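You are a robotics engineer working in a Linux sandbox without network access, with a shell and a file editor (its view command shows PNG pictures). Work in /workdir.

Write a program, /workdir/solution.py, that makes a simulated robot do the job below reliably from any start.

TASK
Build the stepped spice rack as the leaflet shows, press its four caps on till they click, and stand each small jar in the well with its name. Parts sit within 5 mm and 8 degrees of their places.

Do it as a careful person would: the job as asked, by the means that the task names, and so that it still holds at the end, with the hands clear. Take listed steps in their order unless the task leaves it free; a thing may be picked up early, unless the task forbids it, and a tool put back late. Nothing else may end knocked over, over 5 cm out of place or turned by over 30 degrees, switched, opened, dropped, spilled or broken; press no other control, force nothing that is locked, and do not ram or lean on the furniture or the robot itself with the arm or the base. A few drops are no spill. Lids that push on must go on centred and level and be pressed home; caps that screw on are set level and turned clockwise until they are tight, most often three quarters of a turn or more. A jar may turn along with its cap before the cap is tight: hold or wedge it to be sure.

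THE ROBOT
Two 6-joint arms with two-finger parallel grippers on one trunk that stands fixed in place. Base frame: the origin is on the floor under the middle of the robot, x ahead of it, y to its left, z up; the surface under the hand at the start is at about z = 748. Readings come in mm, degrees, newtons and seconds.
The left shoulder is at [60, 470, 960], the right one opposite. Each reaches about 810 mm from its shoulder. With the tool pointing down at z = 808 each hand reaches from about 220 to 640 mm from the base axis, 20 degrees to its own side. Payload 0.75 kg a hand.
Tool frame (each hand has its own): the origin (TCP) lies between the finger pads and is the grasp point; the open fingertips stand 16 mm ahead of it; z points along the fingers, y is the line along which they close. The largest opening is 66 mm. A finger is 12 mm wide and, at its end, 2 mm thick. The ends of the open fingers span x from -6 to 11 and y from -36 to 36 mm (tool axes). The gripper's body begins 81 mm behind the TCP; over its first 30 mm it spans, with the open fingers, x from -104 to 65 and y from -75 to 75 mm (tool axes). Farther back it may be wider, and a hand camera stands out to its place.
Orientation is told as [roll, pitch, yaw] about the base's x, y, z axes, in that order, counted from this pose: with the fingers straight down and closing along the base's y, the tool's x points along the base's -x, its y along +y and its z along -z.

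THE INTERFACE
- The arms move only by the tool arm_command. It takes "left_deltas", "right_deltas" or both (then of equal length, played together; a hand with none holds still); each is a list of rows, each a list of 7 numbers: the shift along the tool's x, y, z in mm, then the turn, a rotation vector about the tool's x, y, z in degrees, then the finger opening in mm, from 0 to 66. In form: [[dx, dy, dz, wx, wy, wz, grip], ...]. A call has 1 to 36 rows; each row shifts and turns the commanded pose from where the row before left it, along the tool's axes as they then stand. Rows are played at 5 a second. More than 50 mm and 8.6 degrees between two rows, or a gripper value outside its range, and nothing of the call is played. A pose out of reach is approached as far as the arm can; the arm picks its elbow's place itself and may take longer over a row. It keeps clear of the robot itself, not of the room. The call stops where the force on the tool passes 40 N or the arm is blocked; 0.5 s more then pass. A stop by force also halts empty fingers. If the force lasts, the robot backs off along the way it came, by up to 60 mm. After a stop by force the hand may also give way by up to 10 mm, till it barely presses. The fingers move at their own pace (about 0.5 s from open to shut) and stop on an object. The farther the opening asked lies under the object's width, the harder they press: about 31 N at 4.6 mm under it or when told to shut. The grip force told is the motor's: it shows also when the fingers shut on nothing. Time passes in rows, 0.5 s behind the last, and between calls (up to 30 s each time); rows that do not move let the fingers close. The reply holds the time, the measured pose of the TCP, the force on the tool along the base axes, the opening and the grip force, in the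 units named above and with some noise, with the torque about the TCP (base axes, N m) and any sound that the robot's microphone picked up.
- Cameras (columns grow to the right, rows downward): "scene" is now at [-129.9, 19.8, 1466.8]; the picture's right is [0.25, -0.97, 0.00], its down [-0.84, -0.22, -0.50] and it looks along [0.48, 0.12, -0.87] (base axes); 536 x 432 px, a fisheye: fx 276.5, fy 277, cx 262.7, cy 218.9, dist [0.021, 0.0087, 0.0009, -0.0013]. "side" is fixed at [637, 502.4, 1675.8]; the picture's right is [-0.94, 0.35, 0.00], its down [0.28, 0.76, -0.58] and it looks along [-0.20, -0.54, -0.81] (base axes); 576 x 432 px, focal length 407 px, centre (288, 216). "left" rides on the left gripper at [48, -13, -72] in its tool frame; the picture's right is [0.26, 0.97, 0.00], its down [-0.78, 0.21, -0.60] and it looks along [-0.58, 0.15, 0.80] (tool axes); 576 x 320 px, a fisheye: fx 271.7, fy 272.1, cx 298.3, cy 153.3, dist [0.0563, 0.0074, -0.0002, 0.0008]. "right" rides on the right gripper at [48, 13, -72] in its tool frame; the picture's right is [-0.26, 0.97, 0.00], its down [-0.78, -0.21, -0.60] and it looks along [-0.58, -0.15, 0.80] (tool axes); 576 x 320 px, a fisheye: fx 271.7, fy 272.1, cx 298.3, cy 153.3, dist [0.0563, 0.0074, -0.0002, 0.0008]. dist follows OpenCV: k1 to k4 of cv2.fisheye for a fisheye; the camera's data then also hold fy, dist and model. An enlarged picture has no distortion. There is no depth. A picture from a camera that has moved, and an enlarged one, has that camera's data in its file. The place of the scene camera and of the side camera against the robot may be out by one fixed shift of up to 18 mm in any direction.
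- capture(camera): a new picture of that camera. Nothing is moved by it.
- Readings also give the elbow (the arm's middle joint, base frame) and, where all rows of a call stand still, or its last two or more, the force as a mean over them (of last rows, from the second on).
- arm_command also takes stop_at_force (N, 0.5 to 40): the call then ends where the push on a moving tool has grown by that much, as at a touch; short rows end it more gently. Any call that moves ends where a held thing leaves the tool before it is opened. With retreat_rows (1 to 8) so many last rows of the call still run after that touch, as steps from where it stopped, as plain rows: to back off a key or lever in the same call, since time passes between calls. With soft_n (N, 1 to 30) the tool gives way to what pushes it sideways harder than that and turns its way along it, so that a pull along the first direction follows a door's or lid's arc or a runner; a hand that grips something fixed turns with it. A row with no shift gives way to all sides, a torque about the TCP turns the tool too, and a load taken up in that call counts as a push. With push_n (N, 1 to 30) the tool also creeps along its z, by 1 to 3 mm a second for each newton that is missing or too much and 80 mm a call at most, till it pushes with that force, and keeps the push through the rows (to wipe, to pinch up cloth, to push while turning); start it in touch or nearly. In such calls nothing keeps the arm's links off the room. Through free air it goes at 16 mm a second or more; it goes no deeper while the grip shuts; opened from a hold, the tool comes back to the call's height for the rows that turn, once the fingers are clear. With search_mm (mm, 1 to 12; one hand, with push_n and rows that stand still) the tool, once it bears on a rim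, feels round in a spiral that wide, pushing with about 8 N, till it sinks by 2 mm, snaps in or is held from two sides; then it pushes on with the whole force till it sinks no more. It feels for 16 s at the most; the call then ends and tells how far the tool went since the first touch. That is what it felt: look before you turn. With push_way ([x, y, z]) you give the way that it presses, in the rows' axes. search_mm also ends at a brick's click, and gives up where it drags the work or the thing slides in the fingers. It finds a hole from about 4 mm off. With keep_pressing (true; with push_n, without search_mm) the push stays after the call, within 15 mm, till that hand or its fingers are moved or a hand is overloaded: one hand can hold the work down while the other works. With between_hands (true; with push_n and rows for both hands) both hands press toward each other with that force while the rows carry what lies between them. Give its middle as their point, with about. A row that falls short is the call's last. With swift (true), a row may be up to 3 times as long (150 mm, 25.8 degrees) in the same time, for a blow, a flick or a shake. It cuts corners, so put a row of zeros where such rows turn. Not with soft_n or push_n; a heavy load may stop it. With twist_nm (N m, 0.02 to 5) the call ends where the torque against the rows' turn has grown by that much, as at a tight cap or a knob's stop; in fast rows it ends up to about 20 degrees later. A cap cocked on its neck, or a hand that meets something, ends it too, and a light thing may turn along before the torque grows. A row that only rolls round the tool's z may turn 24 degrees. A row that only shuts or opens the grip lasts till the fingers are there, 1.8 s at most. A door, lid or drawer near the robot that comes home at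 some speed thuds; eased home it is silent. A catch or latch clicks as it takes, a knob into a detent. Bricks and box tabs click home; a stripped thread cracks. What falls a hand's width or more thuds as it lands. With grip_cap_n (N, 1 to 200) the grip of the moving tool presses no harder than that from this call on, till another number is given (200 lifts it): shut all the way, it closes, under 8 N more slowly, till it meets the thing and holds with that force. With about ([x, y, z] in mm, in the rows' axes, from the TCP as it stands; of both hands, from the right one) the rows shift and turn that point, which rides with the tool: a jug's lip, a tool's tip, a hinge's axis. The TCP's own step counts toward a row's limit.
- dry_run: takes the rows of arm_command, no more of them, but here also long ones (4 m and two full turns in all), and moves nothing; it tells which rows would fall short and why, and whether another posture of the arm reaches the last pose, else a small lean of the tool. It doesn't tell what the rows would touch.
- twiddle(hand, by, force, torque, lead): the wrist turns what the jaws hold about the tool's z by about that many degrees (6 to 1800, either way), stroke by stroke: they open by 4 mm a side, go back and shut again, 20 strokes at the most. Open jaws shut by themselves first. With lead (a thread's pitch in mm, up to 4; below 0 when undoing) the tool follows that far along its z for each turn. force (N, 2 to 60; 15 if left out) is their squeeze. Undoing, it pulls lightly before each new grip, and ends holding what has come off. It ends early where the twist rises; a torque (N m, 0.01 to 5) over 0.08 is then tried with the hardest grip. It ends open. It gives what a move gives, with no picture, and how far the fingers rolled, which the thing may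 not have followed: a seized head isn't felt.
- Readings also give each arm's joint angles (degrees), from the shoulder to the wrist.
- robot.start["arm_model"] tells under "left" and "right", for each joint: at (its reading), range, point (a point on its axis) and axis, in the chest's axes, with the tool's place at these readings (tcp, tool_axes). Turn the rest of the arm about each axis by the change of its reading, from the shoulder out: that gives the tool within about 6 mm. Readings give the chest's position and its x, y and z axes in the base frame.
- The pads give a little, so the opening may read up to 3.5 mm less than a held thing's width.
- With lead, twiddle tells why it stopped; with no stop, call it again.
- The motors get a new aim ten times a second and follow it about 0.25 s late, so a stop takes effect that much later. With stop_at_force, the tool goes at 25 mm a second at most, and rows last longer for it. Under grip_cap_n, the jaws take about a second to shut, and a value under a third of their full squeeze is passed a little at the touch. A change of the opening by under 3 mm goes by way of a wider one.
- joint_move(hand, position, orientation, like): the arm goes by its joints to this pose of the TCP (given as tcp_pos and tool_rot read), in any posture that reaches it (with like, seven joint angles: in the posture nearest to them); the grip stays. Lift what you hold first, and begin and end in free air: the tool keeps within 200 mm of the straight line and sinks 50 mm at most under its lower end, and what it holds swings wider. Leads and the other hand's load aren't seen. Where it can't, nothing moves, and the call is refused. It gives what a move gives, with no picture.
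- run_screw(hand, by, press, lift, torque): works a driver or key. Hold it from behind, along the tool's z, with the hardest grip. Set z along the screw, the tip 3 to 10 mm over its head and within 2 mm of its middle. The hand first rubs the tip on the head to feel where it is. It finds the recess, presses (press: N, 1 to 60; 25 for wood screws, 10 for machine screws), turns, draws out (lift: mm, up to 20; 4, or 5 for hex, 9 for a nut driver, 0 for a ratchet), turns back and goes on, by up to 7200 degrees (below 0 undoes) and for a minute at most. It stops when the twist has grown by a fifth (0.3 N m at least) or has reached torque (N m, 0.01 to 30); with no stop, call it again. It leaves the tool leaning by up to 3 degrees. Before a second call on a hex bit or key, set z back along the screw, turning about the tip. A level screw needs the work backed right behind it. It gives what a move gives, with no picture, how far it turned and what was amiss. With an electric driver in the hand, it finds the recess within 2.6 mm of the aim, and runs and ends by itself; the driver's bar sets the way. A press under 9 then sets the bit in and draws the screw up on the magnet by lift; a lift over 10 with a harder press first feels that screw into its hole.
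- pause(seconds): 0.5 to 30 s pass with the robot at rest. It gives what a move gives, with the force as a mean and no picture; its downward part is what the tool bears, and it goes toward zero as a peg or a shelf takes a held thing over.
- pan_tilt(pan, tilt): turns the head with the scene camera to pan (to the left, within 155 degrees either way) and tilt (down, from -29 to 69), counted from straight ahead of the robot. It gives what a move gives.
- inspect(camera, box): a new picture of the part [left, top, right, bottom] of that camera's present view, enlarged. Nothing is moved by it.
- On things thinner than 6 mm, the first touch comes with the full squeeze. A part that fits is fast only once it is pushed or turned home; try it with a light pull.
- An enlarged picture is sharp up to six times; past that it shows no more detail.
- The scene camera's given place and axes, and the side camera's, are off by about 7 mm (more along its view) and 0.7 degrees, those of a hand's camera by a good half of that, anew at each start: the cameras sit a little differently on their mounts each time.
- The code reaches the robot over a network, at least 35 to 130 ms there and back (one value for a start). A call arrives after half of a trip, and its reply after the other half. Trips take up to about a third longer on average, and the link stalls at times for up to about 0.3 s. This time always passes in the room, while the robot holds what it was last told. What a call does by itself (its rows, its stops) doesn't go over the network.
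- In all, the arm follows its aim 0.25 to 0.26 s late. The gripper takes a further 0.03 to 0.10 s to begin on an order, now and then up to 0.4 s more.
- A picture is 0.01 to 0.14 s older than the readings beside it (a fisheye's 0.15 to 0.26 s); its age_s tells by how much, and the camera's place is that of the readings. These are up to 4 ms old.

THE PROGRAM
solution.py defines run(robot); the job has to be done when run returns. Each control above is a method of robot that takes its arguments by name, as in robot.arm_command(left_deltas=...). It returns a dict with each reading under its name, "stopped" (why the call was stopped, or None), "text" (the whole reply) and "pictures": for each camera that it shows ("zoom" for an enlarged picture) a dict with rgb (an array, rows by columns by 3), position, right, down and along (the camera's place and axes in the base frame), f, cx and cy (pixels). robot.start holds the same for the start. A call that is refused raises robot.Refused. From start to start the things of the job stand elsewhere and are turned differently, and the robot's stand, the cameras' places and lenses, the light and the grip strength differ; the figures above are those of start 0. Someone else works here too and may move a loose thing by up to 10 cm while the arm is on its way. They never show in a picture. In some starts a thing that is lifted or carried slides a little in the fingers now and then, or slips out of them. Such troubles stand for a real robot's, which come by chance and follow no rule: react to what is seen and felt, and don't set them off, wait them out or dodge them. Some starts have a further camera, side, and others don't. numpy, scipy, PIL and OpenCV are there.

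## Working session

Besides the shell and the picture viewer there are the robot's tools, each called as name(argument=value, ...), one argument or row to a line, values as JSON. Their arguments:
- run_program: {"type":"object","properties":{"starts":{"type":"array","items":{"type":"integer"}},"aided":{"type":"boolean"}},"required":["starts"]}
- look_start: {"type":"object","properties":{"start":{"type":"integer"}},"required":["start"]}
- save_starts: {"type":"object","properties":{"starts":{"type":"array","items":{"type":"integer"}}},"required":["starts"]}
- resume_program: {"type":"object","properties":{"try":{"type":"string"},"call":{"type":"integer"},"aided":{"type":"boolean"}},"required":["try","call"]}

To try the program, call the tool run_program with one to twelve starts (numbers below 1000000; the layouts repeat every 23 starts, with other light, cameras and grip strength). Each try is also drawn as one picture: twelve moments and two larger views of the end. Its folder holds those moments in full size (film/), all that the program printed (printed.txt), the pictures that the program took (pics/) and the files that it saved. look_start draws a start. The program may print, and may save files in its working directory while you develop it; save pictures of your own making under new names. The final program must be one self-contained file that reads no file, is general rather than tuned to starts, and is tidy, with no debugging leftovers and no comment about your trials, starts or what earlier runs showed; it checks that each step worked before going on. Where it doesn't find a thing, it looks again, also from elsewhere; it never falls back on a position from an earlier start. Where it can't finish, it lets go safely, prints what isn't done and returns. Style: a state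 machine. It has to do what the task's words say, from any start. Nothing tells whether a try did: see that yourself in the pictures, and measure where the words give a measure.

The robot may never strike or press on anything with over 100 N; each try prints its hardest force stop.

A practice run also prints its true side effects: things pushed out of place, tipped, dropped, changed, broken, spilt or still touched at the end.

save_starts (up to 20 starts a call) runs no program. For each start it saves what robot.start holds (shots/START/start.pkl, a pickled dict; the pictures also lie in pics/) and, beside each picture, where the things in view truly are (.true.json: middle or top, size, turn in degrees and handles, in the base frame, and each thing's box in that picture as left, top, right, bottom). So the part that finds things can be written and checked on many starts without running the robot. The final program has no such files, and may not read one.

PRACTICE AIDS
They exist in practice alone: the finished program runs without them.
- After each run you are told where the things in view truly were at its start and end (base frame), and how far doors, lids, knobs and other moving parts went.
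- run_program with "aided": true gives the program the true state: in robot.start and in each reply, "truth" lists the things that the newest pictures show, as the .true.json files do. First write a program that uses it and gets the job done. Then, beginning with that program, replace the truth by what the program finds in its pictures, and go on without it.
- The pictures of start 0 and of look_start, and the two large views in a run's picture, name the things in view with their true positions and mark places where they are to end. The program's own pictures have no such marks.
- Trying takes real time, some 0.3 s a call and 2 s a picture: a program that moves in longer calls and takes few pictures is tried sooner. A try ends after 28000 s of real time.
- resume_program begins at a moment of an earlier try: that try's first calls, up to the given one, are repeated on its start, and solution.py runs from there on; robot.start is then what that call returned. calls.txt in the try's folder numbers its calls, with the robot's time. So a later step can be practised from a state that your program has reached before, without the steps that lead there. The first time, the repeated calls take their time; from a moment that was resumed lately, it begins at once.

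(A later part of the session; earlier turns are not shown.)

```bash
cd /workdir; cat dev/parts/p90_machine.py
```

```text
# ----------------------------------------------------------------------------------------------
# The state machine
# ----------------------------------------------------------------------------------------------

class Builder:
    """Each state does one piece of the work, checks it, and returns the state that follows."""

    LOOKOUTS = ((30, 60), (-60, 130), (-90, 20), (-70, 290), (80, 300), (-60, 450), (100, 450),
                (170, 300))
    SITES = ((0, 0), (25, 0), (41, 0), (30, 10), (30, -10), (15, 18), (15, -18))
    NEAREST, BESIDE, STROKE = 10.0, 280.0, 100.0
    TAPS = (0.0, 0.8, -0.8, 1.6, -1.6, 0.4, -0.4, 2.4, -2.4)
    PRESSING = (8.0, 14.0, 20.0, 26.0)

    def __init__(self, robot):
        self.world = World(robot)
        self.seats = leaflet_seats()
        self.sites = self.home = self.seat = self.part = self.transfer = self.socket = None
        self.tries = collections.Counter()
        self.pressed, self.origin = set(), []

    def run(self, state):
        while state:
            self.checkpoint(state)  # DEV
            try:
                state = state()
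            except Exception as trouble:
                log("  BUMPED", trouble if isinstance(trouble, Bumped) else __import__("traceback").format_exc())
                print("Backing off:", trouble)
                state = self.recover

    def checkpoint(self, state):  # DEV
        pass  # DEV

    def again(self, what, limit):
        """Counts a try at something for the present seat; false once there have been too many."""
        self.tries[self.seat, what] += 1
        return self.tries[self.seat, what] <= limit

    @property
    def arm(self):
        return self.transfer.arm

    @property
    def berth(self):
        """The room that the hand leaves to loose parts; it shrinks where no route was found."""
        return BERTH * max(1.0 - self.tries[self.seat, "crowded"] / 2.0, 0.0)

    def lookouts(self, arm):
        spots = [(x, y * arm.side, 0) for x, y in self.LOOKOUTS]
        return place(self.world.one("board").frame, spots)

    # Finding things

    def survey(self):
        """Finds the parts with the head camera, and calibrates both arms against them."""
        world = self.world
        if not self.again("survey", 3):
            return self.finish
        tiles = world.survey()
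        if tiles is None or world.missing("plinth"):
            return self.survey
        views = [view for arm in world.arms for view in world.calibrate(arm, self.lookouts(arm))]
        world.review(tiles, views)
        if any(world.missing(kind) for kind in STOCK):
            world.sift(views, tiles + views)
            world.count_jars(tiles, views)
        if not (world.find_front(tiles) or world.find_front(views)):
            return self.survey
        log("missing", {k: world.missing(k) for k in STOCK if world.missing(k)})
        return self.choose

    def search(self):
        """Finds the rack and the missing parts with the head camera, then from over the bench."""
        world = self.world
        if not self.again("search", 10):
            return self.finish
        before = self.tries[self.seat, "search"] - 1
        world.hints.lenience.clear()
        world.hints.lenience.update({thing.kind: 0.04 * min(before, 5)
                                     for thing in (self.seat, self.part) if thing})
        spots = [self.part.position] if self.part and before > 1 else []
        witnesses = [fit.views[0] for arm in world.arms for fit in world.tour(arm, spots)]
        world.park()
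        tiles = world.screened(world.head.tiles())
        world.follow_rack(tiles)
        world.discover(tiles, witnesses)
        for arm in world.arms:
            for spot in self.lookouts(arm):
                if not self.seat or self.candidates():
                    world.count_jars(tiles, witnesses)
                    return self.choose
                views = [fit.views[0] for fit in world.tour(arm, [spot])]
                world.sift(views, views + tiles)
        return self.choose

    def candidates(self):
        """The loose parts for the present seat; one that lies on the rack goes first.

        A side that is lost may lie in the other's groove, so it has to be found first.
        """
        parts = [part for part in self.world.loose() if part.name == self.seat.name]
        if self.seat.kind == "side" and self.world.missing("side"):
            return []
        return ([part for part in parts if length(part.position - self.goal[:3, 3]) < 30.0]
                or [part for part in parts if part.perched] or parts)

    @property
    def goal(self):
        return self.world.one("plinth").frame @ self.seat.frame

    # Setting the plinth within reach

    def site_options(self):
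        """Ways to slide the rack, with their price: nearer, and once shelved, over to one arm."""
        plinth, board = self.world.one("plinth").frame, self.world.one("board").frame
        for pull, turn in self.SITES:
            site = shifted(plinth @ flat_pose(0, 0, 0, turn), (-pull, 0.0, 0.0))
            yield {"shelf": site}, 6.0 * (pull > 0) + pull / 20.0 + abs(turn) / 4.0
        local = inverse(board) @ plinth
        site = board @ flat_pose(self.NEAREST, local[1, 3], 0, 180 * round(yaw_of(local) / 180))
        aside = math.copysign(self.BESIDE, site[1, 3]) - site[1, 3]
        yield {"shelf": site, "cap": shifted(site, aside * board[:3, 1])}, 45.0

    def best_sites(self):
        """Where the rack is to stand from which kind of part on, for its seats to be in reach."""
        world, best = self.world, (np.inf, {})
        board, footing = Terrain([world.one("board")]), body_points(SHAPES["plinth"])
        fixed = world.obstacles(*world.rack(), *world.loose())
        for sites, cost in self.site_options():
            if cost and board.gap(np.array([*sites.values()]), footing, 4.0).min() < -5.0:
                continue
            site = sites["shelf"]
            for count, seat in enumerate(self.seats, 1):
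                site = sites.get(seat.kind, site)
                if seat.part is None and cost < best[0]:
                    *built, part = (Part(one.kind, site @ one.frame) for one in self.seats[:count])
                    planner = Planner(world.arms, part, [*fixed, Part("plinth", site), *built])
                    transfer = planner.easiest([part.frame])
                    cost += transfer.cost if transfer else 60.0
            log("site", twist_between(world.one("plinth").frame, site)[[0, 1, 5]].round(), round(cost))
            best = min(best, (cost, sites), key=lambda option: option[0])
        return best[1]

    def clear_track(self, stages):
        """The state that takes a loose part out of the plinth's way, if one lies there."""
        ground = Terrain([Part("plinth", stage) for stage in stages], floor=0.0)
        room = [surroundings(SHAPES["plinth"], stage, 40.0) for stage in stages]
        for part in self.world.loose():
            if ground.level(place(part.frame, body_points(part.shape)), 10.0).any():
                return self.move_aside(part, room)
        return None

    def handles(self):
        """By which of its parts which arm slides the rack: by both sides, or by the top shelf."""
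        world = self.world
        if self.seat.kind == "shelf":
            return zip(sorted(world.rack()[1:], key=lambda side: -side.position[1]), world.arms)
        shelves = [seat.part for seat in self.seats if seat.kind == "shelf"]
        return [(shelves[-1], max(world.arms, key=lambda arm: arm.side * self.sites["cap"][1, 3]))]

    def draw(self):
        """Slides the rack to the site where it is to take the next parts."""
        world, plinth, kind = self.world, self.world.one("plinth"), self.seat.kind
        way = twist_between(plinth.frame, self.sites[kind])
        near_enough = length(way * (1, 1, 0, 0, 0, 2)) < (5.0 if kind == "shelf" else 9.0)
        if near_enough or not self.again("draw", 12):
            del self.sites[kind]
            return self.choose
        stages = [nudged(plinth.frame, share * way) for share in (0.5, 1.0)]
        if clearing := self.clear_track(stages):
            return clearing
        passed = [Part(part.kind, plinth.frame @ inverse(stage) @ part.frame)
                  for part in world.loose() for stage in stages]
        holds = {}
        for part, arm in self.handles():
            planner = Planner([arm], part, world.obstacles(part) + passed, berth=BERTH)
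            holds[part] = planner.easiest([part.frame])
        if not all(holds.values()):
            del self.sites[kind]
            return self.choose
        log("DRAW", way, [(hold.cost, hold.grasp.tool[:3, 3].round()) for hold in holds.values()])
        arms = [hold.arm for hold in holds.values()]
        world.park(*arms)
        for part, hold in holds.items():
            arm, tool = hold.arm, part.frame @ hold.grasp.tool
            opening, rise = self.clearances(part, tool, hold.grasp.width)
            world.move(arm, arm.lifted(tool, rise), opening)
            fit = world.look(arm, [rack_doubt(world.rack())])
            if not fit or fit.doubted:
                return self.recover
            arm.column(part.frame @ hold.grasp.tool, rise, 0.0)
        self.pull(self.sites[kind], arms)
        log("  left to go", twist_between(plinth.frame, self.sites[kind]))
        return self.draw

    def pull(self, site, arms):
        """The hands shut on the rack, slide it to a site and let go."""
        plinth = self.world.one("plinth")
        way, rows = twist_between(plinth.frame, site), {}
        openings = [arm.opening for arm in arms]
        for arm in arms:
            tools = [nudged(arm.tool, step, plinth.position)
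                     for step in np.linspace(0.0, way, 6 + round(length(way[:3]) / 4.0))]
            arm.grip(0.0)
            push = 3.0 * unit((tools[-1] - tools[0])[:3, 3]) - 1.5 * UP
            rows[arm] = arm.rows(arm.aims(arm.path(tools), push))
        send(rows)
        for arm, opening in zip(arms, openings):
            arm.grip(opening)
        self.leave_rack(site, arms)

    def leave_rack(self, site, arms):
        """Takes the hands from the rack that they have slid to a site, and finds it anew."""
        world = self.world
        restore({part: site @ part.seated for part in world.rack()})
        for arm in arms:
            arm.column(arm.tool, 0.0, 35.0)
        world.park()
        world.follow_rack(world.screened([world.head.zoom(world.one("plinth"), 60.0)]))

    def put_back(self):
        """Pushes the finished rack back with open fingers: first lengthwise, then across."""
        world, plinth = self.world, self.world.one("plinth")
        way = place(inverse(plinth.frame), self.home)
        axis = int(abs(way[1]) >= 15.0)
        if abs(way[axis]) < 15.0 or not self.again("put back", 7):
            return self.finish
        ahead, stroke = np.sign(way[axis]) * np.eye(3)[axis], min(abs(way[axis]), self.STROKE)
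        spot = pose(10.0 * UP - (plinth.shape.bounds()[1][axis] + 10.0) * ahead,
                    about_z(yaw_of(ahead[:, None])))
        target = Part("side", plinth.frame @ spot)
        hold = Planner(world.arms, target, world.obstacles(), SHOVES).easiest([target.frame])
        if not hold:
            return self.finish
        log("PUT BACK", stroke * ahead, hold.arm.hand, hold.cost)
        arm, touch = hold.arm, spot @ hold.grasp.tool
        world.transit(arm, arm.lifted(plinth.frame @ touch, 35.0), FULL_OPENING)
        fit = world.look(arm, [rack_doubt(world.rack())])
        if not fit or fit.doubted:
            return self.recover
        arm.column(plinth.frame @ touch, 35.0, 0.0)
        steps = np.linspace(0.0, stroke + 10.0, 6 + round(stroke / 4.0))
        tools = [plinth.frame @ pose(step * ahead) @ touch for step in steps]
        arm.slide(tools, np.outer(np.minimum(steps / 3.0, 5.0), plinth.frame[:3, :3] @ ahead))
        arm.slide(tools[:-7:-1])
        self.leave_rack(plinth.frame @ pose(stroke * ahead), [arm])
        log("  left to go", plinth.position - self.home, yaw_of(plinth.frame))
        return self.put_back

    # Bringing a part

    def choose(self):
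        """Takes the next step of the leaflet and plans how a part gets there."""
        world = self.world
        self.seat = next((seat for seat in self.seats if seat.part is None), None)
        if self.seat and self.seat.kind == "shelf" and self.sites is None:
            self.sites = self.best_sites()
            if len(self.sites) > 1:
                self.home = world.one("plinth").position - (25.0, 0.0, 0.0)
        if self.seat and self.sites and self.seat.kind in self.sites:
            return self.draw
        if self.unclicked() and self.tries["press"] < 30:
            return self.press
        if self.seat is None:
            return self.inspect
        if not self.candidates():
            return self.search
        routes = [(route, part) for part in self.candidates() if (route := self.route(part))]
        if not routes:
            return self.make_way
        route, self.part = min(routes, key=lambda entry: entry[0][0].cost)
        self.transfer = route[0]
        log("STEP", self.seat.words, "cost %.1f" % route[0].cost, [(t.arm.hand, *np.round(t.end[:2, 3]).tolist()) for t in route], "grasp", np.round(self.transfer.grasp.tool[:3, 3]), "tilt %.0f" % (180 - lean_of(route[-1].end @ route[-1].grasp.tool)))
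        return self.fetch

    def route(self, part):
        """The transfers that take a part to the present seat, if possible in a fresh hold."""
        fresh = [grasp for grasp in grasps_of(part) if self.tries[self.seat, grasp] < 3]
        arms, others = self.world.arms, self.world.obstacles(part)
        route = Planner(arms, part, others, fresh, self.berth).route(self.goal)
        if not route and fresh != grasps_of(part):
            route = Planner(arms, part, others, berth=self.berth).route(self.goal)
        return route

    def make_way(self):
        """Moves a neighbour that leaves the hand no room at a part or at its seat."""
        world, wanted = self.world, self.candidates()[0]
        ends = [wanted.frame, self.goal]
        reserved = [surroundings(wanted.shape, end, 90.0) for end in ends]

        def gap(part):
            return min(wanted.shape.distance(place(inverse(end), [part.middle]))[0] for end in ends)

        nearest = sorted((part for part in world.loose() if part is not wanted), key=gap)[:5]
        for count, part in enumerate(nearest, 1):
            others = world.obstacles(wanted, *nearest[:count])
            if Planner(world.arms, wanted, others, berth=self.berth).route(self.goal):
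                return self.move_aside(part, reserved)
        return self.give_up_on(wanted)

    def move_aside(self, part, reserved):
        planner = Planner(self.world.arms, part, self.world.obstacles(part), berth=self.berth)
        route = planner.route(None, reserved)
        if not route:
< truncated lines 306-419 >
... None]) - 90.0)
        shift = (0.7, 1.5, 1.5) if part.round else (1.7, 1.2, 1.7)
        doubt = part.doubt(shift, (1.0, 2.5, 1.0), pose(tips, axes))
        slid = [shifted(part.frame, -depth * UP) for depth in (5.0, 10.0, 15.0, 21.0)
                if part.kind != "cap"]
        axis = across * math.copysign(1.0, np.cross(part.middle - tips, -UP) @ across)
        angles = [-9, -4.5, 4.5, 9, 14, 19, 25] + [-35, -25, -17, 35] * (part.kind == "jar")
        swung = [nudged(part.frame, np.r_[0, 0, 0, angle * axis], tips) for angle in angles]
        fit = self.world.look(arm, [doubt, *doubts], part if head or not part.round else None,
                              [*rivals, *slid, *swung, *part.lookalikes()])
        return bool(fit) and not any(group in fit.doubted for group in ([part], self.world.rack()))

    def carry(self):
        """Takes the part to over its seat, or puts it down where it can be taken anew."""
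        world, arm, part, end = self.world, self.arm, self.part, self.transfer.end
        if self.transfer.final:
            self.socket = Socket(self.seat, world.rack(), inverse(self.goal) @ end)
            world.transit(arm, arm.lifted(self.socket.approach(12.0) @ arm.grasp, 13.0))
            return self.insert
        world.transit(arm, arm.lifted(end @ arm.grasp, 25.0))
        if not self.weigh_up() and not self.holding():
            return self.recover
        arm.column(end @ arm.grasp, 25.0, -1.0)
        self.let_go(shifted(end, (arm.load - end)[:3, 3] * (1, 1, 0)))
        fit = world.look(arm, [part.resting_doubt()])
        return self.choose if fit and not fit.doubted else self.lose

    def let_go(self, frame):
        arm, part = self.arm, self.part
        tool, part.frame, part.perched = arm.tool, frame, False
        arm.grip(Terrain(self.world.obstacles(part)).opening(tool, self.transfer.grasp.width))
        arm.held = None
        arm.column(tool, 0.0, 35.0)

    # Mounting it

    def insert(self):
        """Lines the part up over its seat by sight, works it in, and sees whether it went in."""
        arm, part, socket, joint = self.arm, self.part, self.socket, self.socket.joint
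        self.tries.update([(self.seat, "insert"), (self.seat, self.transfer.grasp)])
        attempt = self.tries[self.seat, "insert"]
        head = attempt > 1 and part.kind != "cap"
        if not self.again(self.transfer, 6):
            return self.recover
        if not self.weigh_up(socket.doubts(), head=head):
            if not self.holding() or not self.again((self.transfer, "unseen"), 2):
                return self.recover
            arm.go(shifted(arm.tool, 6.0 * UP))
            return self.insert
        if self.swing() > 10.0 and not self.as_held().rate(arm, socket.over(0.0))[0, 0] < 9.0:
            return self.recover
        sunk = joint.entry - socket.miss(arm.load)[:, 2].min()
        if sunk > 0.0:
            arm.column(arm.tool, 0.0, sunk + 10.0)
        if part.kind == "rail":
            return self.tap
        ways = [socket.way_in(first, attempt) for first in range(socket.count)]
        first = int(np.argmin([arm.effort(way[0] @ arm.grasp, place(socket.plinth.frame, foot))
                               for way, foot in zip(ways, self.seat.feet)]))
        hover, *way = ways[first]
        if part.kind == "shelf" and socket.miss(arm.load)[:, 2].max() > joint.entry + 15.0:
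            arm.go(socket.approach(11.0) @ arm.grasp)
        for _ in range(3):
            arm.go(hover @ arm.grasp)
            error = socket.miss(arm.load) - socket.miss(hover)
            log("  hover miss", first, error.round(1).tolist())
            if np.abs(error[first, :2]).max() < 0.9:
                break
        arm.slide([frame @ arm.grasp for frame in way])
        felt = arm.load
        log("  felt", socket.miss(felt).round(1).tolist())
        seen = self.weigh_up(socket.doubts(), socket.rivals(joint.tried), head)
        log("  IN?", seen, socket.miss(arm.load).round(1).tolist())
        signs = [arm.load] * seen + [felt] * part.round
        if not (self.holding() and signs
                and all(socket.holds(frame, joint.stuck - 2.8) for frame in signs)):
            arm.slide([frame @ arm.grasp for frame in socket.way_out(arm.load)])
            askew = part.kind == "cap" and not (seen and self.swing() < 7.0)
            return self.recover if askew else self.insert
        if joint.tried:
            heights = np.linspace(joint.tried, -1.5, round(joint.tried / 3) + 2)[1:]
            arm.slide([socket.over(height) @ arm.grasp for height in heights])
            log("  sunk", socket.miss(arm.load).round(1).tolist())
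        self.let_go(socket.over(0.0))
        return self.check

    def felt_height(self):
        """How far over their place the fingertips have stopped."""
        home = self.socket.over(0.0) @ self.arm.grasp
        return (place(self.arm.tool, FINGERTIP) - place(home, FINGERTIP))[2]

    def tap(self):
        """Taps the rail on the ears of the posts, ever a little aside, till its notches take them.

        Sliding it along would not do, as the posts sway with it.
        """
        arm, socket = self.arm, self.socket
        for aside in self.TAPS:
            spot = EAR * BACK + aside * LEFT
            over, *down = (socket.frame(spot + height * UP) @ arm.grasp
                           for height in (24.5, 22.0, 19.5, 18.5, 18.0))
            arm.go(over)
            arm.slide(down, np.outer((0.0, 0.0, 3.5, 7.0), -UP))
            log("  tap", aside, "%.1f" % self.felt_height(), socket.miss(arm.load).round(1).tolist())
            if self.felt_height() < 15.0:
                return functools.partial(self.sink, aside)
            arm.slide([down[0], over])
        return self.insert

    def sink(self, aside):
        """Draws the rail across the ears till the near end drops in; shuffles the far end in."""
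        arm, socket = self.arm, self.socket
        for start, end in ((EAR, -4.5), (0.0, 5.5), (0.0, -6.0)):
            path = Path(start * BACK + aside * LEFT + 9.0 * UP).move((end - start) * BACK, 11)
            path.move(-end * BACK, 4).move(-6.0 * UP, 3)
            arm.slide([socket.frame(offsets) @ arm.grasp for offsets in path.offsets], -3.0 * UP)
            log("  sweep", end, "%.1f" % self.felt_height(), socket.miss(arm.load).round(1).tolist())
            if self.felt_height() < 7.5:
                break
        else:
            arm.slide([frame @ arm.grasp for frame in socket.way_out(arm.load)])
            return self.insert
        path = Path(aside * LEFT)
        for reach in (3.0,) if self.again("sink", 1) else (6.0, 3.0):
            path.sweep(reach * LEFT)
        arm.slide([socket.frame(offsets) @ arm.grasp for offsets in path.offsets], -5.0 * UP)
        arm.slide([socket.frame(aside * LEFT) @ arm.grasp] * 2)
        tool, across = arm.tool, arm.tool[:3, 1]
        log("  home", "%.1f" % self.felt_height(), socket.miss(arm.load).round(1).tolist())
        arm.grip(self.transfer.grasp.width + 5.0)
        path = Path(np.zeros(3))
        for reach in (3.4, 4.3, 5.2):
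            path.sweep(reach * across)
        arm.slide([shifted(tool, offset) for offset in path.offsets])
        self.let_go(socket.over(0.0))
        return self.check

    def check(self):
        """Sees whether the part stays in its seat; a doubtful sight is checked from elsewhere."""
        world, arm, part, socket = self.world, self.arm, self.part, self.socket
        sightings = []
        for number, view in enumerate(range(int(part.kind == "side" or arm.parked), 4)):
            part.frame = socket.over(0.0)
            if view and not world.visit(arm, part.middle, view, socket.broadside):
                break
            wide = 2.5, 8.0 if part.kind == "jar" else 3.0
            play = part.doubt(*(wide if number > part.round else (1.2, 0.9)))
            head = part if view or not part.round else None
            fit = world.look(arm, [play, *socket.doubts()], head, socket.rivals(0.0)[1:])
            if fit and [part] not in fit.doubted:
                log("  STAYS", socket.miss(part.frame).round(1).tolist())
                home, merit = socket.holds(part.frame, socket.joint.home), fit.merit(fit.unknowns[0])
                sure = home and (part.round or merit > 1.0)
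                sightings.append((merit + sure, home, part.frame))
                if sure or sum(not home for _, home, _ in sightings) == 2:
                    break
        if not sightings:
            return self.lose
        _, home, part.frame = max(sightings, key=lambda sighting: sighting[0])
        if home:
            self.seat.part, part.seated = part, self.seat.frame @ socket.spin
        return self.choose

    def reopen(self, seat):
        """Takes a seat up again, as its part may not sit right."""
        self.seat, self.part = seat, seat.part
        self.part.seated = seat.part = None
        self.socket = Socket(seat, self.world.rack(), np.eye(4))
        self.pressed.discard(self.part)

    def capped(self):
        return [seat for seat in reversed(self.seats) if seat.kind == "cap" and seat.part]

    def clicks_owed(self):
        """How many of the caps that are on have not clicked, or were heard to come off again."""
        sounds = self.world.robot.sounds
        return len(self.capped()) - sounds["snap"] + sounds["pop"]

    def unclicked(self):
        """Seats of the caps not yet pressed; while a click is owed, of all, the least tried first."""
        if self.clicks_owed() <= 0:
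            return [seat for seat in self.capped() if seat.part not in self.pressed]
        pops = self.world.robot.sounds["pop"]
        return sorted(self.capped(), key=lambda seat: self.tries[seat, "press", pops])

    def press(self):
        """Presses a cap with shut fingertips till it clicks; a cocked one needs it off its middle."""
        world, seat, owed = self.world, self.unclicked()[0], self.clicks_owed()
        cap, socket = seat.part, Socket(seat, world.rack(), np.eye(4))
        turn = seat, "press", world.robot.sounds["pop"]
        self.tries.update(["press", turn])
        self.transfer = world.touch([place(socket.over(0.0), CAP_HEIGHT * UP)], cap)
        if not self.transfer:
            return self.choose
        log("PRESS", seat.words, self.arm.hand, "%.1f" % self.transfer.cost, owed)
        arm, tool = self.arm, self.transfer.start @ self.transfer.grasp.tool
        touch = inverse(socket.over(0.0)) @ tool
        world.transit(arm, arm.lifted(tool, 25.0), 0.0)
        fit = world.look(arm, socket.doubts())
        if not fit or world.rack() in fit.doubted:
            return self.recover
        around = [about_z(45.0 * self.tries[turn] + angle)[:, 0] for angle in (45, 225, 135, 315)]
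        for aside in 2.8 * np.array([np.zeros(3), *around]):
            tool = shifted(socket.over(0.0) @ touch, aside)
            height = self.bear_down(tool, owed)
            clicked = self.clicks_owed() < owed
            if clicked or owed <= 0 or not -6.0 < height < 4.5:
                break
        arm.column(tool, 8.0, 30.0)
        if clicked or -6.0 < height < 4.5:
            self.pressed.add(cap)
            self.tries[turn] += 2 * clicked
            return self.choose
        self.reopen(seat)
        cap.frame = socket.over(height)
        return self.check if height < 0.0 else self.choose

    def bear_down(self, tool, owed):
        """Pushes down harder and harder until a click; tells how far over the pose the hand was."""
        arm = self.arm
        arm.go(shifted(tool, 8.0 * UP))
        arm.column(tool, 8.0, 0.0)
        for force in self.PRESSING:
            arm.lean(tool, -force * UP)
            height = (arm.tool - tool)[2, 3]
            log("  press", force, (arm.tool - tool)[:3, 3], arm.force)
            if self.clicks_owed() < owed or height < -6.0:
                break
        arm.relax()
        arm.column(tool, 0.0, 8.0)
        return height

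    # Troubles, and the end

    def recover(self):
        """Backs off after something unforeseen; a part still held is put down to be taken anew."""
        world = self.world
        if not self.again("recover", 8):
            return self.finish
        for arm in world.arms:
            if not arm.parked:
                arm.relax()
                if arm.held and not self.holding():
                    world.parts.remove(arm.held)
                    arm.held = None
                if not arm.held and arm.width > arm.opening + 3.0:
                    arm.grip(min(arm.width + 8.0, FULL_OPENING))
                arm.column(arm.tool, 0.0, 90.0 if arm.held else 30.0)
                arm.swing(arm.q)
        if not world.rack():
            return self.survey
        if not any(arm.held for arm in world.arms):
            return self.search
        moved = world.follow_rack(world.screened([world.head.zoom(world.one("plinth"), 100.0)]))
        return self.carry if moved and self.transfer.final else self.put_down

    def put_down(self):
        """Finds a place for the held part."""
        transfer = self.as_held().put_down(self.origin)
        if not transfer:
            return self.finish
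        self.transfer = transfer
        return self.carry

    def inspect(self):
        """With the hands out of the way, sees that every jar still stands in its well."""
        world = self.world
        world.park()
        world.follow_rack(world.screened([world.head.zoom(world.one("plinth"), 30.0)]))
        for seat in self.seats:
            if seat.kind == "jar" and not self.tries[seat, "inspect"]:
                self.tries[seat, "inspect"] += 1
                if not world.confirms(seat.part):
                    top = place(seat.part.frame, JAR_HEIGHT * UP)
                    self.transfer = world.touch([top], seat.part) or self.transfer
                    self.reopen(seat)
                    return self.check
        return self.finish if self.home is None else self.put_back

    def finish(self):
        """Lets go of anything still held, takes the hands away, and tells what is not done."""
        world = self.world
            if any(arm.held for arm in world.arms):
                arm, terrain = self.arm, Terrain(world.obstacles(self.part))
                drop = world.clearance(arm, terrain, arm.q[None], 0.0, arm.width)
                arm.column(shifted(arm.tool, -max(drop, 0.0) * UP), max(drop, 0.0), 0.0)
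                self.let_go(arm.load)
            world.park()
        undone = [seat.words for seat in self.seats if seat.part is None]
        undone += ["click of a cap"] * self.clicks_owed()
        if self.home is not None and length(world.one("plinth").position - self.home) > 25.0:
            undone.append("pushing the rack back")
        print("Not done: " + ", ".join(undone) if undone else "The rack is built and filled.")


def run(robot):
    builder = Builder(robot)
    builder.run(builder.survey)
```

```bash
cd /workdir; sed -n 303,422p dev/parts/p90_machine.py
```

```text
        planner = Planner(self.world.arms, part, self.world.obstacles(part), berth=self.berth)
        route = planner.route(None, reserved)
        if not route:
            return self.give_up_on(part)
        self.part, self.transfer = part, route[0]
        log("ASIDE", part.name, np.round(part.position), [(t.arm.hand, *np.round(t.end[:2, 3]).tolist()) for t in route])
        return self.fetch

    def give_up_on(self, part):
        """No route was found: plans with less room to spare, and after that looks again."""
        self.part = part
        return self.choose if self.again("crowded", 2) else self.lose

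    def clearances(self, part, tool, width):
        """The opening with which to come at a part, and the rise over it and its neighbours."""
        opening = Terrain(self.world.obstacles(part)).opening(tool, width)
        rises = np.arange(25.0, 120.0, 5.0)
        tools = np.array([shifted(tool, rise * UP) for rise in rises])
        gaps = Terrain([part, *self.world.loose()]).finger_gap(tools, opening, 14.0)
        return opening, rises[np.argmax(gaps > 10.0)]

    def fetch(self):
        """Goes to the part, makes sure that it is still there, and takes it."""
        world, arm, part, grasp = self.world, self.arm, self.part, self.transfer.grasp
        if not self.again("fetch", 16):
            return self.finish
        part.frame = self.transfer.start
        on_bench = part.fallen or part.position[2] < BOARD_TOP + 3.0
        self.origin = [part.frame] * bool(on_bench and not (part.round or part.perched))
        tool = part.frame @ grasp.tool
        opening, rise = self.clearances(part, tool, grasp.width)
        world.transit(arm, arm.lifted(tool, rise), opening)
        rivals = [part.frame, *part.lookalikes()] + other_rests(part) * (not part.perched)
        plain = part.kind == "jar" or (part.kind == "cap" and part.upright)
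        head = None if plain and not part.perched else part
        fit = world.look(arm, [part.resting_doubt()], head, rivals)
        if not fit or (fit.doubted and not fit.hides(part)):
            return self.lose
        if part.kind == "rail":
            world.find_notches(part, fit.views)
        if world.refresh(fit.views[:1], world.neighbours(part, tool[:3, 3])):
            return self.search
        change = twist_between(self.transfer.start, part.frame)
        if length(change[:3]) > 6.0 or length(change[3:]) > 15.0:
            return self.choose
        if not self.take(arm, grasp, rise):
            return self.lose
        arm.column(arm.tool, 0.0, 30.0)
        return self.hand_over if part.fallen else self.carry

    def take(self, arm, grasp, rise):
        """Goes down to the part, lines the fingers up by sight and shuts them; true if they hold."""
        part, opening = self.part, arm.opening
        tool = part.frame @ grasp.tool
        arm.column(tool, rise, 0.0)
        fit = self.world.look(arm, [part.doubt((1.0, 1.0, 0.3), (0.0, 0.0, 0.7))])
        if fit and (not fit.doubted or fit.hides(part)):
            tool = part.frame @ grasp.tool
            log("  before closing", twist_between(np.eye(4), inverse(tool) @ arm.tool))
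            if length(twist_between(tool, arm.tool)[:3]) > 2.0:
                arm.slide([tool] * 2)
            offset = twist_between(np.eye(4), inverse(tool) @ arm.tool)
            arm.grip(0.0)
            log("  width", arm.width)
            if -5.0 < arm.width - grasp.width < 2.5:
                arm.held = part
                arm.grasp = grasp.tool @ nudged(np.eye(4), offset * (1, 0, 1, 0, 1, 0))
                return True
            arm.grip(opening)
        arm.column(tool, 0.0, rise)
        return False

    def hand_over(self):
        """Holds a fallen part upright in the air, for the other hand to take it and set it down."""
        world, giver, part = self.world, self.arm, self.part
        self.tries[self.seat, self.transfer.grasp] += 3
        posture, hold = world.meeting(giver)
        if not hold:
            return self.put_down
        world.transit(giver, posture)
        self.weigh_up()
        taker, tool = hold.arm, part.frame @ hold.grasp.tool
        opening, rise = self.clearances(part, tool, hold.grasp.width)
        world.move(taker, taker.lifted(tool, rise), opening)
        fit = world.look(taker, [part.doubt(2.5, 1.5)], part, part.lookalikes())
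        if not fit or fit.doubted or not self.take(taker, hold.grasp, rise):
            return self.recover
        giver.held, self.transfer, self.origin = None, hold, []
        giver.grip(giver.width + 16.0)
        giver.slide([giver.tool @ pose(-RETREAT * (step / 9) ** 2 * UP) for step in range(1, 10)])
        world.park(taker)
        return self.put_down

    def lose(self):
        """The part is not where it was thought to be."""
        self.world.parts.remove(self.part)
        self.world.hints.mirages.append(self.part)
        return self.search

    def holding(self):
        return self.arm.width > self.transfer.grasp.width - 6.0

    def swing(self):
        """By how many degrees the part has turned in the fingers."""
        return length(twist_between(self.transfer.grasp.tool, self.arm.grasp)[3:])

    def as_held(self):
        """A planner for the part as it now sits in the fingers."""
        return Planner([self.arm], self.part, self.world.obstacles(self.part),
                       [Grasp(self.arm.grasp, self.transfer.grasp.width, 0.0)])

    def weigh_up(self, doubts=(), rivals=(), head=False):
        """Measures how the part sits in the fingers; false if that cannot be seen."""
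        arm, part = self.arm, self.part
        part.frame = arm.load
        tips, across = place(arm.tool, FINGERTIP), arm.tool[:3, 1]
        axes = about_z(yaw_of(across[:, None]) - 90.0)
        shift = (0.7, 1.5, 1.5) if part.round else (1.7, 1.2, 1.7)
        doubt = part.doubt(shift, (1.0, 2.5, 1.0), pose(tips, axes))
        slid = [shifted(part.frame, -depth * UP) for depth in (5.0, 10.0, 15.0, 21.0)
```

```bash
cd /workdir; cat dev/parts/p75_world.py
```

```text
# ----------------------------------------------------------------------------------------------
# What is known of the bench, kept up to date by looking
# ----------------------------------------------------------------------------------------------

class Head:
    """The scene camera, which stays turned to the bench."""

    def __init__(self, robot):
        self.robot = robot
        robot.call("pan_tilt", pan=0.0, tilt=48.0)
        self.wide = View(robot.call("capture", camera="scene")["pictures"]["scene"])
        self.correction = np.eye(4)

    def enlarged(self, centre, half):
        """An enlarged picture of a square that lies within the camera's view."""
        size = np.array([self.wide.width, self.wide.height])
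        half = int(np.clip(half, size[0] / 12.0, size[1] / 2.0))
        centre = np.clip(np.round(centre).astype(int), half, size - half)
        box = [*(centre - half).tolist(), *(centre + half).tolist()]
        view = View(self.robot.call("inspect", camera="scene", box=box)["pictures"]["zoom"])
        view.frame = self.correction @ view.told
        return view

    def zoom(self, part, margin=0.0):
        """An enlarged picture of a part and this much around it."""
        radius = 0.62 * length(np.subtract(*part.shape.bounds())) + margin
        half = radius * self.wide.focal[0] / length(part.middle - self.wide.position)
        return self.enlarged(self.wide.project(part.middle), half)

    def tiles(self, columns=5, rows=2):
        """Enlarged pictures that together cover the bench."""
        pixels = self.wide.project(box_points((*BENCH_LOW + 30.0, TABLE_TOP),
                                              (*BENCH_HIGH - 20.0, TABLE_TOP + 80.0), 150.0))
        low, high = pixels.min(axis=0), pixels.max(axis=0)
        half = 0.55 * max((high - low) / (columns, rows))
        return [self.enlarged((u, v), half)
                for v in np.linspace(low[1] + half, high[1] - half, rows)
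                for u in np.linspace(low[0] + half, high[0] - half, columns)]

    def correct(self, view):
        self.correction = view.frame @ inverse(view.told)
        self.wide.frame = self.correction @ self.wide.told


class World:
    """The arms, the cameras and the parts whose places are known."""

    PICTURE_DELAY = 0.5

    def __init__(self, robot):
        self.robot = Listener(robot)
        self.arms = [Arm(self.robot, hand) for hand in HANDS]
        self.head = None
        self.parts, self.hints = [], Hints({}, [])
        stand = Shape().box((-300, -650, 0), (185, 650, 835))
        for arm in self.arms:
            stand.drum(*arm.linkage.shoulder[:2], 110.0, 835, 1020)
        self.stand = Part("robot", np.eye(4), shape=stand)

    def one(self, kind):
        return next(part for part in self.parts if part.kind == kind)

    def partner(self, arm):
        return next(other for other in self.arms if other is not arm)

    def rack(self):
        """The plinth, then all that is mounted on it."""
        return sorted((part for part in self.parts if part.mounted),
                      key=lambda part: part.kind != "plinth")

    def loose(self):
        held = [arm.held for arm in self.arms]
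        return [part for part in self.parts if part.loose and part not in held]

    def neighbours(self, part, point):
        return [other for other in self.loose() if other is not part
                and other.shape.distance(place(inverse(other.frame), [point]))[0] < 70.0]

    def obstacles(self, *left_out):
        return [part for part in self.parts if part not in left_out] + [self.stand]

    def missing(self, kind):
        """The names of the parts of a kind whose places are not known."""
        names = list(STOCK[kind])
        for part in self.parts:
            if part.kind == kind:
                names.remove(part.name)
        return names

    # Pictures

    def screened(self, views):
        screens = [screen for arm in self.arms for screen in arm.screens()]
        for view in views:
            view.screens = screens
        return views

    def hand_view(self, arm):
        """A picture of the hand camera at its calibrated pose."""
        time.sleep(self.PICTURE_DELAY)
        calibration = arm.calibration
        reply = self.robot.call("capture", camera=arm.hand)
        view = View(reply["pictures"][arm.hand])
        arm.q = arm.linkage.solve(view.told @ inverse(calibration.mount))
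        view.frame = calibration.camera(arm.tool)
        unsure = math.sqrt(calibration.covariance.diagonal()[calibration.MOUNT][:3].max())
        view.screens = [(Body(gripper_shape(arm.width, HAND_BOXES[:1]), arm.tool), 0.4 + unsure)]
        if self.partner(arm).held:
            view.screens += self.partner(arm).screens()
        if arm.held:
            arm.held.frame = arm.load
        return view

    def look(self, arm, doubts=(), head=None, rivals=()):
        """Measures the hand camera's pose together with those of some parts.

        Each doubt is a group of parts, the spread of its pose and the centre of its turns; head is
        a part that the head camera is to show too; rivals are other poses that the first doubted
        part may be in. Returns the fit, or None if the pictures do not bear the scene out.
        """
        view = self.hand_view(arm)
        zooms = self.screened([self.head.zoom(head)]) if head else []
        prior = arm.calibration.doubt(arm.q)
        unsure = np.trace(prior[:3, :3]) > 25.0
        riding = [view, view.screens[0][0]] + ([arm.held] if arm.held else [])
        near = [part for part in self.parts if part.kind != "leaflet"
                and (length(part.middle - view.position) < 520.0 or part.kind == "board")]
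        near += [part for group, *_ in doubts for part in group if part not in near]
        before = {thing: thing.frame for thing in riding + zooms + near}

        def fitted(frames):
            restore(frames)
            unknowns = [Unknown(*doubt) for doubt in doubts]
            unknowns.append(Unknown(riding, np.linalg.cholesky(prior)))
            unknowns += [Unknown(zoom, spread(0.5)) for zoom in zooms]
            return Fit([view] + zooms, near, unknowns).run(*((4000, 8) if unsure else (800, 1)))

        fit = fitted(before)
        if rivals:
            unknown, part = fit.unknowns[0], doubts[0][0][0]
            if not part.round or fit.merit(unknown) < 1.1:
                frame = fit.better_pose(unknown, rivals)
                fit = fit if frame is None else fitted({**before, part: frame})
        fit.doubted = [unknown.members for unknown in fit.unknowns[:len(doubts)]
                       if not fit.bears_out(unknown)]
        share, count = fit.support()
        self.shown(fit)  # DEV
        if share < (0.65 if unsure else 0.5) or count < (12 if doubts else 25):
            restore(before)
            return None
        for unknown in fit.unknowns:
            if unknown.members in fit.doubted:
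                fit.drop(unknown)
        covariance = fit.unknowns[len(doubts)].covariance
        arm.calibration.learn(arm.q, view.frame, np.linalg.inv(covariance) - np.linalg.inv(prior))
        if arm.held and [arm.held] not in fit.doubted:
            arm.grasp = inverse(arm.held.frame) @ arm.tool
        return fit

    def follow_rack(self, views):
        """Finds the rack anew in pictures of the head camera; tells whether it had been moved."""
        rack, was = self.rack(), self.one("plinth").frame
        others = [part for part in self.parts if not part.mounted]
        rests = [flat_pose(0, 0, BOARD_TOP, yaw_of(was) + turn) for turn in range(-40, 41, 2)]
        plan = Plan(views, was[:2, 3] - 380.0, was[:2, 3] + 380.0)
        found = []
        for frame in [was, *plan.search(SHAPES["plinth"], rests, was[:2, 3] - 120.0,
                                        was[:2, 3] + 120.0, 4, pieces=80)]:
            restore({part: frame @ part.seated for part in rack})
            fit = Fit(views, rack, [Unknown(rack, spread((2.5, 2.5, 0), (0, 0, 0.8)))], others)
            found.append((fit.run(400).support()[0] + 0.08 * (frame is was), rack[0].frame))
        share, frame = max(found, key=lambda entry: entry[0])
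        log("  rack", [(round(s, 2), twist_between(was, f)[[0, 1, 5]].round(1).tolist()) for s, f in found[:3]])
        frame = frame if share > 0.45 else was
        restore({part: frame @ part.seated for part in rack})
        return np.abs(twist_between(was, frame) * (1, 1, 1, 3, 3, 3)).max() > 3.5

    def refresh(self, views, parts):
        """Corrects parts by calibrated views; forgets and returns those that have gone."""
        gone = []
        for part in parts:
            unknown = Unknown(*part.doubt((2.5, 2.5, 0.0), (0.0, 0.0, 1.5)))
            fit = Fit(views, [part], [unknown], self.parts).run(200)
            log("     near %s %.2f of %d" % (part.name, fit.support()[0], len(fit.matched)), unknown.twist[[0, 1, 5]])
            if not fit.bears_out(unknown):
                fit.drop(unknown)
                if len(fit.matched) > 20 and fit.support()[0] < 0.25:
                    gone.append(part)
        self.parts = [part for part in self.parts if part not in gone]
        return gone

    def confirms(self, part):
        """Whether the head camera shows a part clearly where it is thought to be."""
        unknown = Unknown(*part.doubt((1.2, 1.2, 0.5), 0.3))
        fit = Fit(self.screened([self.head.zoom(part)]), [part], [unknown], self.parts).run(200)
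        log("     confirm %s %.2f of %d w%.2f" % (part.name, fit.support()[0], len(fit.matched), fit.weakest(unknown)), unknown.twist[:3])
        confirmed = fit.support()[0] > 0.6 and length(unknown.twist[:3]) < 4.0
        fit.drop(unknown)
        return confirmed

    def shown(self, fit):  # DEV
        pass  # DEV

    # Moving about

    def clearance(self, arm, terrain, path, margin, opening):
        """The least height of the hand and its load over the things near a path of postures."""
        tools = np.array([arm.calibration.tool(q) for q in path])
        gaps = [terrain.finger_gap(tools, opening, margin),
                terrain.arm_gap(arm, path, tools, margin)]
        if arm.held:
            points = place(inverse(arm.grasp), body_points(arm.held.shape, 14.0))
            gaps.append(terrain.gap(tools, points, margin))
        return np.min(gaps)

    def transit(self, arm, goal, opening=None):
        """Takes one hand to a posture, with the other out of its way."""
        self.park(arm)
        self.move(arm, goal, opening)

    def move(self, arm, goal, opening=None):
        """Goes up as far as needed, across with a new opening, and down."""
        other = self.partner(arm)
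        terrain = Terrain(self.obstacles(arm.held) + (other.limbs(other.q) if other.held else []),
                          floor=BOARD_TOP + JAR_HEIGHT - 10.0)
        rises = (15.0, 35.0, 55.0, 80.0, 115.0, 155.0, 200.0, 260.0)
        ups, downs = (list(itertools.takewhile(
            lambda q: np.isfinite(q).all(),
            [end] + [arm.lifted(arm.calibration.tool(end), rise) for rise in rises]))
            for end in (arm.q, goal))
        best = (0.0, None, None)
        heights = sorted(itertools.product(range(len(ups)), range(len(downs))), key=sum)
        for laps, (up, down) in itertools.product((None, 0, 1), heights):
            across = arm.crossing(ups[up], downs[down], laps)
            room = 0.0 if across is None else self.clearance(arm, terrain, across, 22.0,
                                                             max(arm.width, opening or 0.0))
            if room > best[0]:
                best = room, ups[1:up + 1], [*across[1:], *downs[:down][::-1]]
            if room > 18.0:
                break
        room, climb, descent = best
        if room < 18 or laps is not None: log("   transit room %.0f" % room, laps)  # DEV
        if descent is None:
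            raise Bumped("no free way")
        if opening is not None and abs(opening - arm.opening) > 0.5:
            if climb:
                arm.travel(climb)
            climb, arm.opening = [], opening
        arm.travel(climb + descent)
        if length((arm.linkage.forward(goal) - arm.reading)[:3, 3]) > 6.0:
            log("   DRIFT", (arm.linkage.forward(goal) - arm.reading)[:3, 3])
            arm.swing(goal)

    def park(self, *busy):
        for arm in self.arms:
            if arm not in busy and not arm.parked:
                self.move(arm, arm.parking)

    def touch(self, points, part):
        """The easiest way to set shut fingertips on one of these points of a part, or None."""
        frames = [pose(point) for point in points]
        planner = Planner(self.arms, Part("cap", frames[0]), self.obstacles(part), TOUCHES)
        return planner.easiest(frames)

    def meeting(self, giver):
        """The posture in which one hand best holds its part upright, and the other's hold on it."""
        taker, part, others = self.partner(giver), giver.held, self.obstacles(giver.held)
        frames = np.array([flat_pose(*spot) for spot in itertools.product(
            range(280, 500, 50), range(-200, 201, 50), (910, 960, 1010), range(0, 360, 15))])
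        tools, terrain = frames @ giver.grasp, Terrain(others)
        q, away = (giver.calibration.rough_joints(tools @ pose(-way * UP)) for way in (0, RETREAT))
        costs = strain(q) + 0.5 * strain(away)
        frames, tools, q, costs = (array[costs < 2.0] for array in (frames, tools, q, costs))
        costs += 9.0 * (terrain.arm_gap(giver, q, tools, 22.0) < 35.0)
        costs += 9.0 * (terrain.gap(frames, body_points(part.shape, 14.0), 22.0) < 35.0)
        hovers = pose(70.0 * UP) @ frames[:, None] @ np.array([g.tool for g in GRASPS[part.kind]])
        costs += (strain(taker.calibration.rough_joints(hovers))
                  + [g.cost for g in GRASPS[part.kind]]).min(axis=1)
        best = np.inf, None, None
        for index in np.argsort(costs)[:60:3]:
            planner = Planner([taker], part, others + giver.limbs(q[index]), GRASPS[part.kind])
            hold = planner.easiest([frames[index]])
            if hold and costs[index] + hold.cost < best[0]:
                tool = inverse(frames[index]) @ hold.start @ hold.grasp.tool
                hold.grasp = Grasp(tool, hold.grasp.width, hold.grasp.cost)
                best = costs[index] + hold.cost, q[index], hold
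        log("MEETING", *best[:2], best[2] and (best[2].start[:3, 3], yaw_of(best[2].start), best[2].grasp.tool[:3, 3].round()))
        return best[1:]

    def visit(self, arm, spot, number, facing):
        """Takes the hand camera to one of its viewpoints, if it can to one along a direction."""
        options = self.viewpoints(arm, spot, 190.0) or self.viewpoints(arm, spot)
        sights = [arm.calibration.camera(arm.calibration.tool(q))[:3, 2] for q in options]
        square = np.abs(np.reshape(sights, (-1, 3)) @ facing)
        options = [q for q, share in zip(options, square) if share >= 0.75 * square.max()]
        if options:
            self.transit(arm, options[round(0.382 * number * len(options)) % len(options)],
                         FULL_OPENING)
        return bool(options)

    def viewpoints(self, arm, spot, distance=260.0):
        """Easy postures, clear of everything, from which the hand camera looks at a spot."""
        mount = arm.calibration.mount
        tools = np.array([pose(spot, axes) @ pose(-mount[:3, 3] - distance * mount[:3, 2])
                          for axes in (tool_axes(heading, tilt) for heading in range(-180, 180, 30)
                                       for tilt in (-30, -10, 10, 30))])
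        q = arm.calibration.rough_joints(tools)
        easy = strain(q) < 1.5
        q, tools, terrain = q[easy], tools[easy], Terrain(self.obstacles(arm.held))
        if not len(q):
            return []
        room = np.minimum(terrain.finger_gap(tools, FULL_OPENING, 40.0),
                          terrain.arm_gap(arm, q, tools, 40.0))
        return list(q[(room > 30.0) & (tools[:, 2, 3] > BOARD_TOP + 130.0)])

    # Finding things

    def survey(self):
        """Parks the arms and finds the board and all that the head camera can see on it."""
        for arm in self.arms:
            arm.swing(arm.parking)
        self.head = Head(self.robot)
        views = self.screened(self.head.tiles())
        board = find_board(views)
        if board is None:
            return None
        self.head.correct(views[0])
        self.parts = [board]
        self.discover(views)
        return views

    def discover(self, views, witnesses=(), low=BENCH_LOW, high=BENCH_HIGH):
        """Searches pictures from one place for the parts that are missing."""
        kinds = [kind for kind in STOCK if self.missing(kind)]
        if kinds:
            finder = Finder(views, self.parts, self.hints, witnesses, low, high)
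            for kind in kinds:
                self.parts += finder.find(kind, self.missing(kind))

    def review(self, views, witnesses=()):
        """Tests the loose parts against pictures, and forgets those that are not borne out."""
        loose = self.loose()
        self.parts = [part for part in self.parts if part not in loose]
        finder = Finder(views, self.parts, self.hints, witnesses)
        for kind in HOVER:
            candidates = [twin for part in loose if part.kind == kind
                          for twin in finder.levels(kind, part.frame)]
            self.parts += finder.choose(candidates, self.missing(kind))

    def sift(self, views, witnesses):
        """Searches the ground under each hand view for the parts that are missing."""
        for view in views:
            ahead = view.frame[:3, 2]
            centre = view.position + ahead * (BOARD_TOP - view.position[2]) / ahead[2]
            self.discover([view], witnesses, centre[:2] - 200.0, centre[:2] + 200.0)

    def count_jars(self, views, witnesses):
        """Takes poorer likenesses for missing jars, as a jar that is overlooked gets knocked over."""
        for lenience, heard in itertools.product((0.0, 0.06, 0.12), (witnesses, [])):
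            if names := self.missing("jar"):
                finder = Finder(views, self.parts, self.hints, heard)
                self.parts += finder.choose(finder.candidates("jar", 30), names, -lenience)

    def find_notches(self, rail, views):
        """Turns the rail's frame over if its notches show on the other edge."""
        def evidence(frame):
            notches = Body(NOTCHES, frame)
            unknown = Unknown(notches, own_spread(frame, (0.3, 1.0, 0.3)))
            return Fit(views, [notches], [unknown], self.obstacles(rail)).run(0).evidence()

        log("  notches %.1f %.1f" % (evidence(rail.frame), evidence(rail.frame @ upended("rail"))))
        if evidence(rail.frame @ upended("rail")) > evidence(rail.frame) + 3.0:
            rail.frame = rail.frame @ upended("rail")

    def find_front(self, views):
        """Turns the plinth's frame so that its FRONT label faces -x; tells if that is sure."""
        plinth = self.one("plinth")
        turned = plinth.frame @ flat_pose(0, 0, 0, 180)
        others = [part for part in self.parts if part.loose]
        vote = sum(label_vote(view, plinth.frame, others) - label_vote(view, turned, others)
                   for view in views)
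        log("front %.2f" % vote)
        if vote < 0.0:
            plinth.frame = turned
        if abs(vote) > 0.08:
            plinth.seated = np.eye(4)
        return plinth.mounted

    def tour(self, arm, spots):
        """Looks at each spot from the posture that teaches most about the arm; returns the fits."""
        fits = []
        for spot in spots:
            options = self.viewpoints(arm, spot)
            if options:
                self.transit(arm, max(options, key=lambda q: np.linalg.slogdet(
                    arm.calibration.doubt(q))[1] - 0.006 * np.abs(q - arm.q).max()), FULL_OPENING)
                fits.append(self.look(arm))
        return [fit for fit in fits if fit]

    def calibrate(self, arm, spots):
        """Calibrates an arm by a tour, or by another if that fits poorly; returns the views."""
        tours = []
        for first in (0, 3, 1):
            arm.calibration = Calibration(arm.linkage, arm.calibration.mount)
            fits = self.tour(arm, np.roll(spots, -first, axis=0))
            share = np.median([fit.support()[0] for fit in fits] + [0.0] * (len(spots) - len(fits)))
            log("calibrated", arm.hand, "%.2f" % share)
            tours.append((share, arm.calibration, [fit.views[0] for fit in fits]))
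            if share > 0.66:
                break
        _, arm.calibration, views = max(tours, key=lambda tour: tour[0])
        return views


def restore(frames):
    for thing, frame in frames.items():
        thing.frame = frame
```

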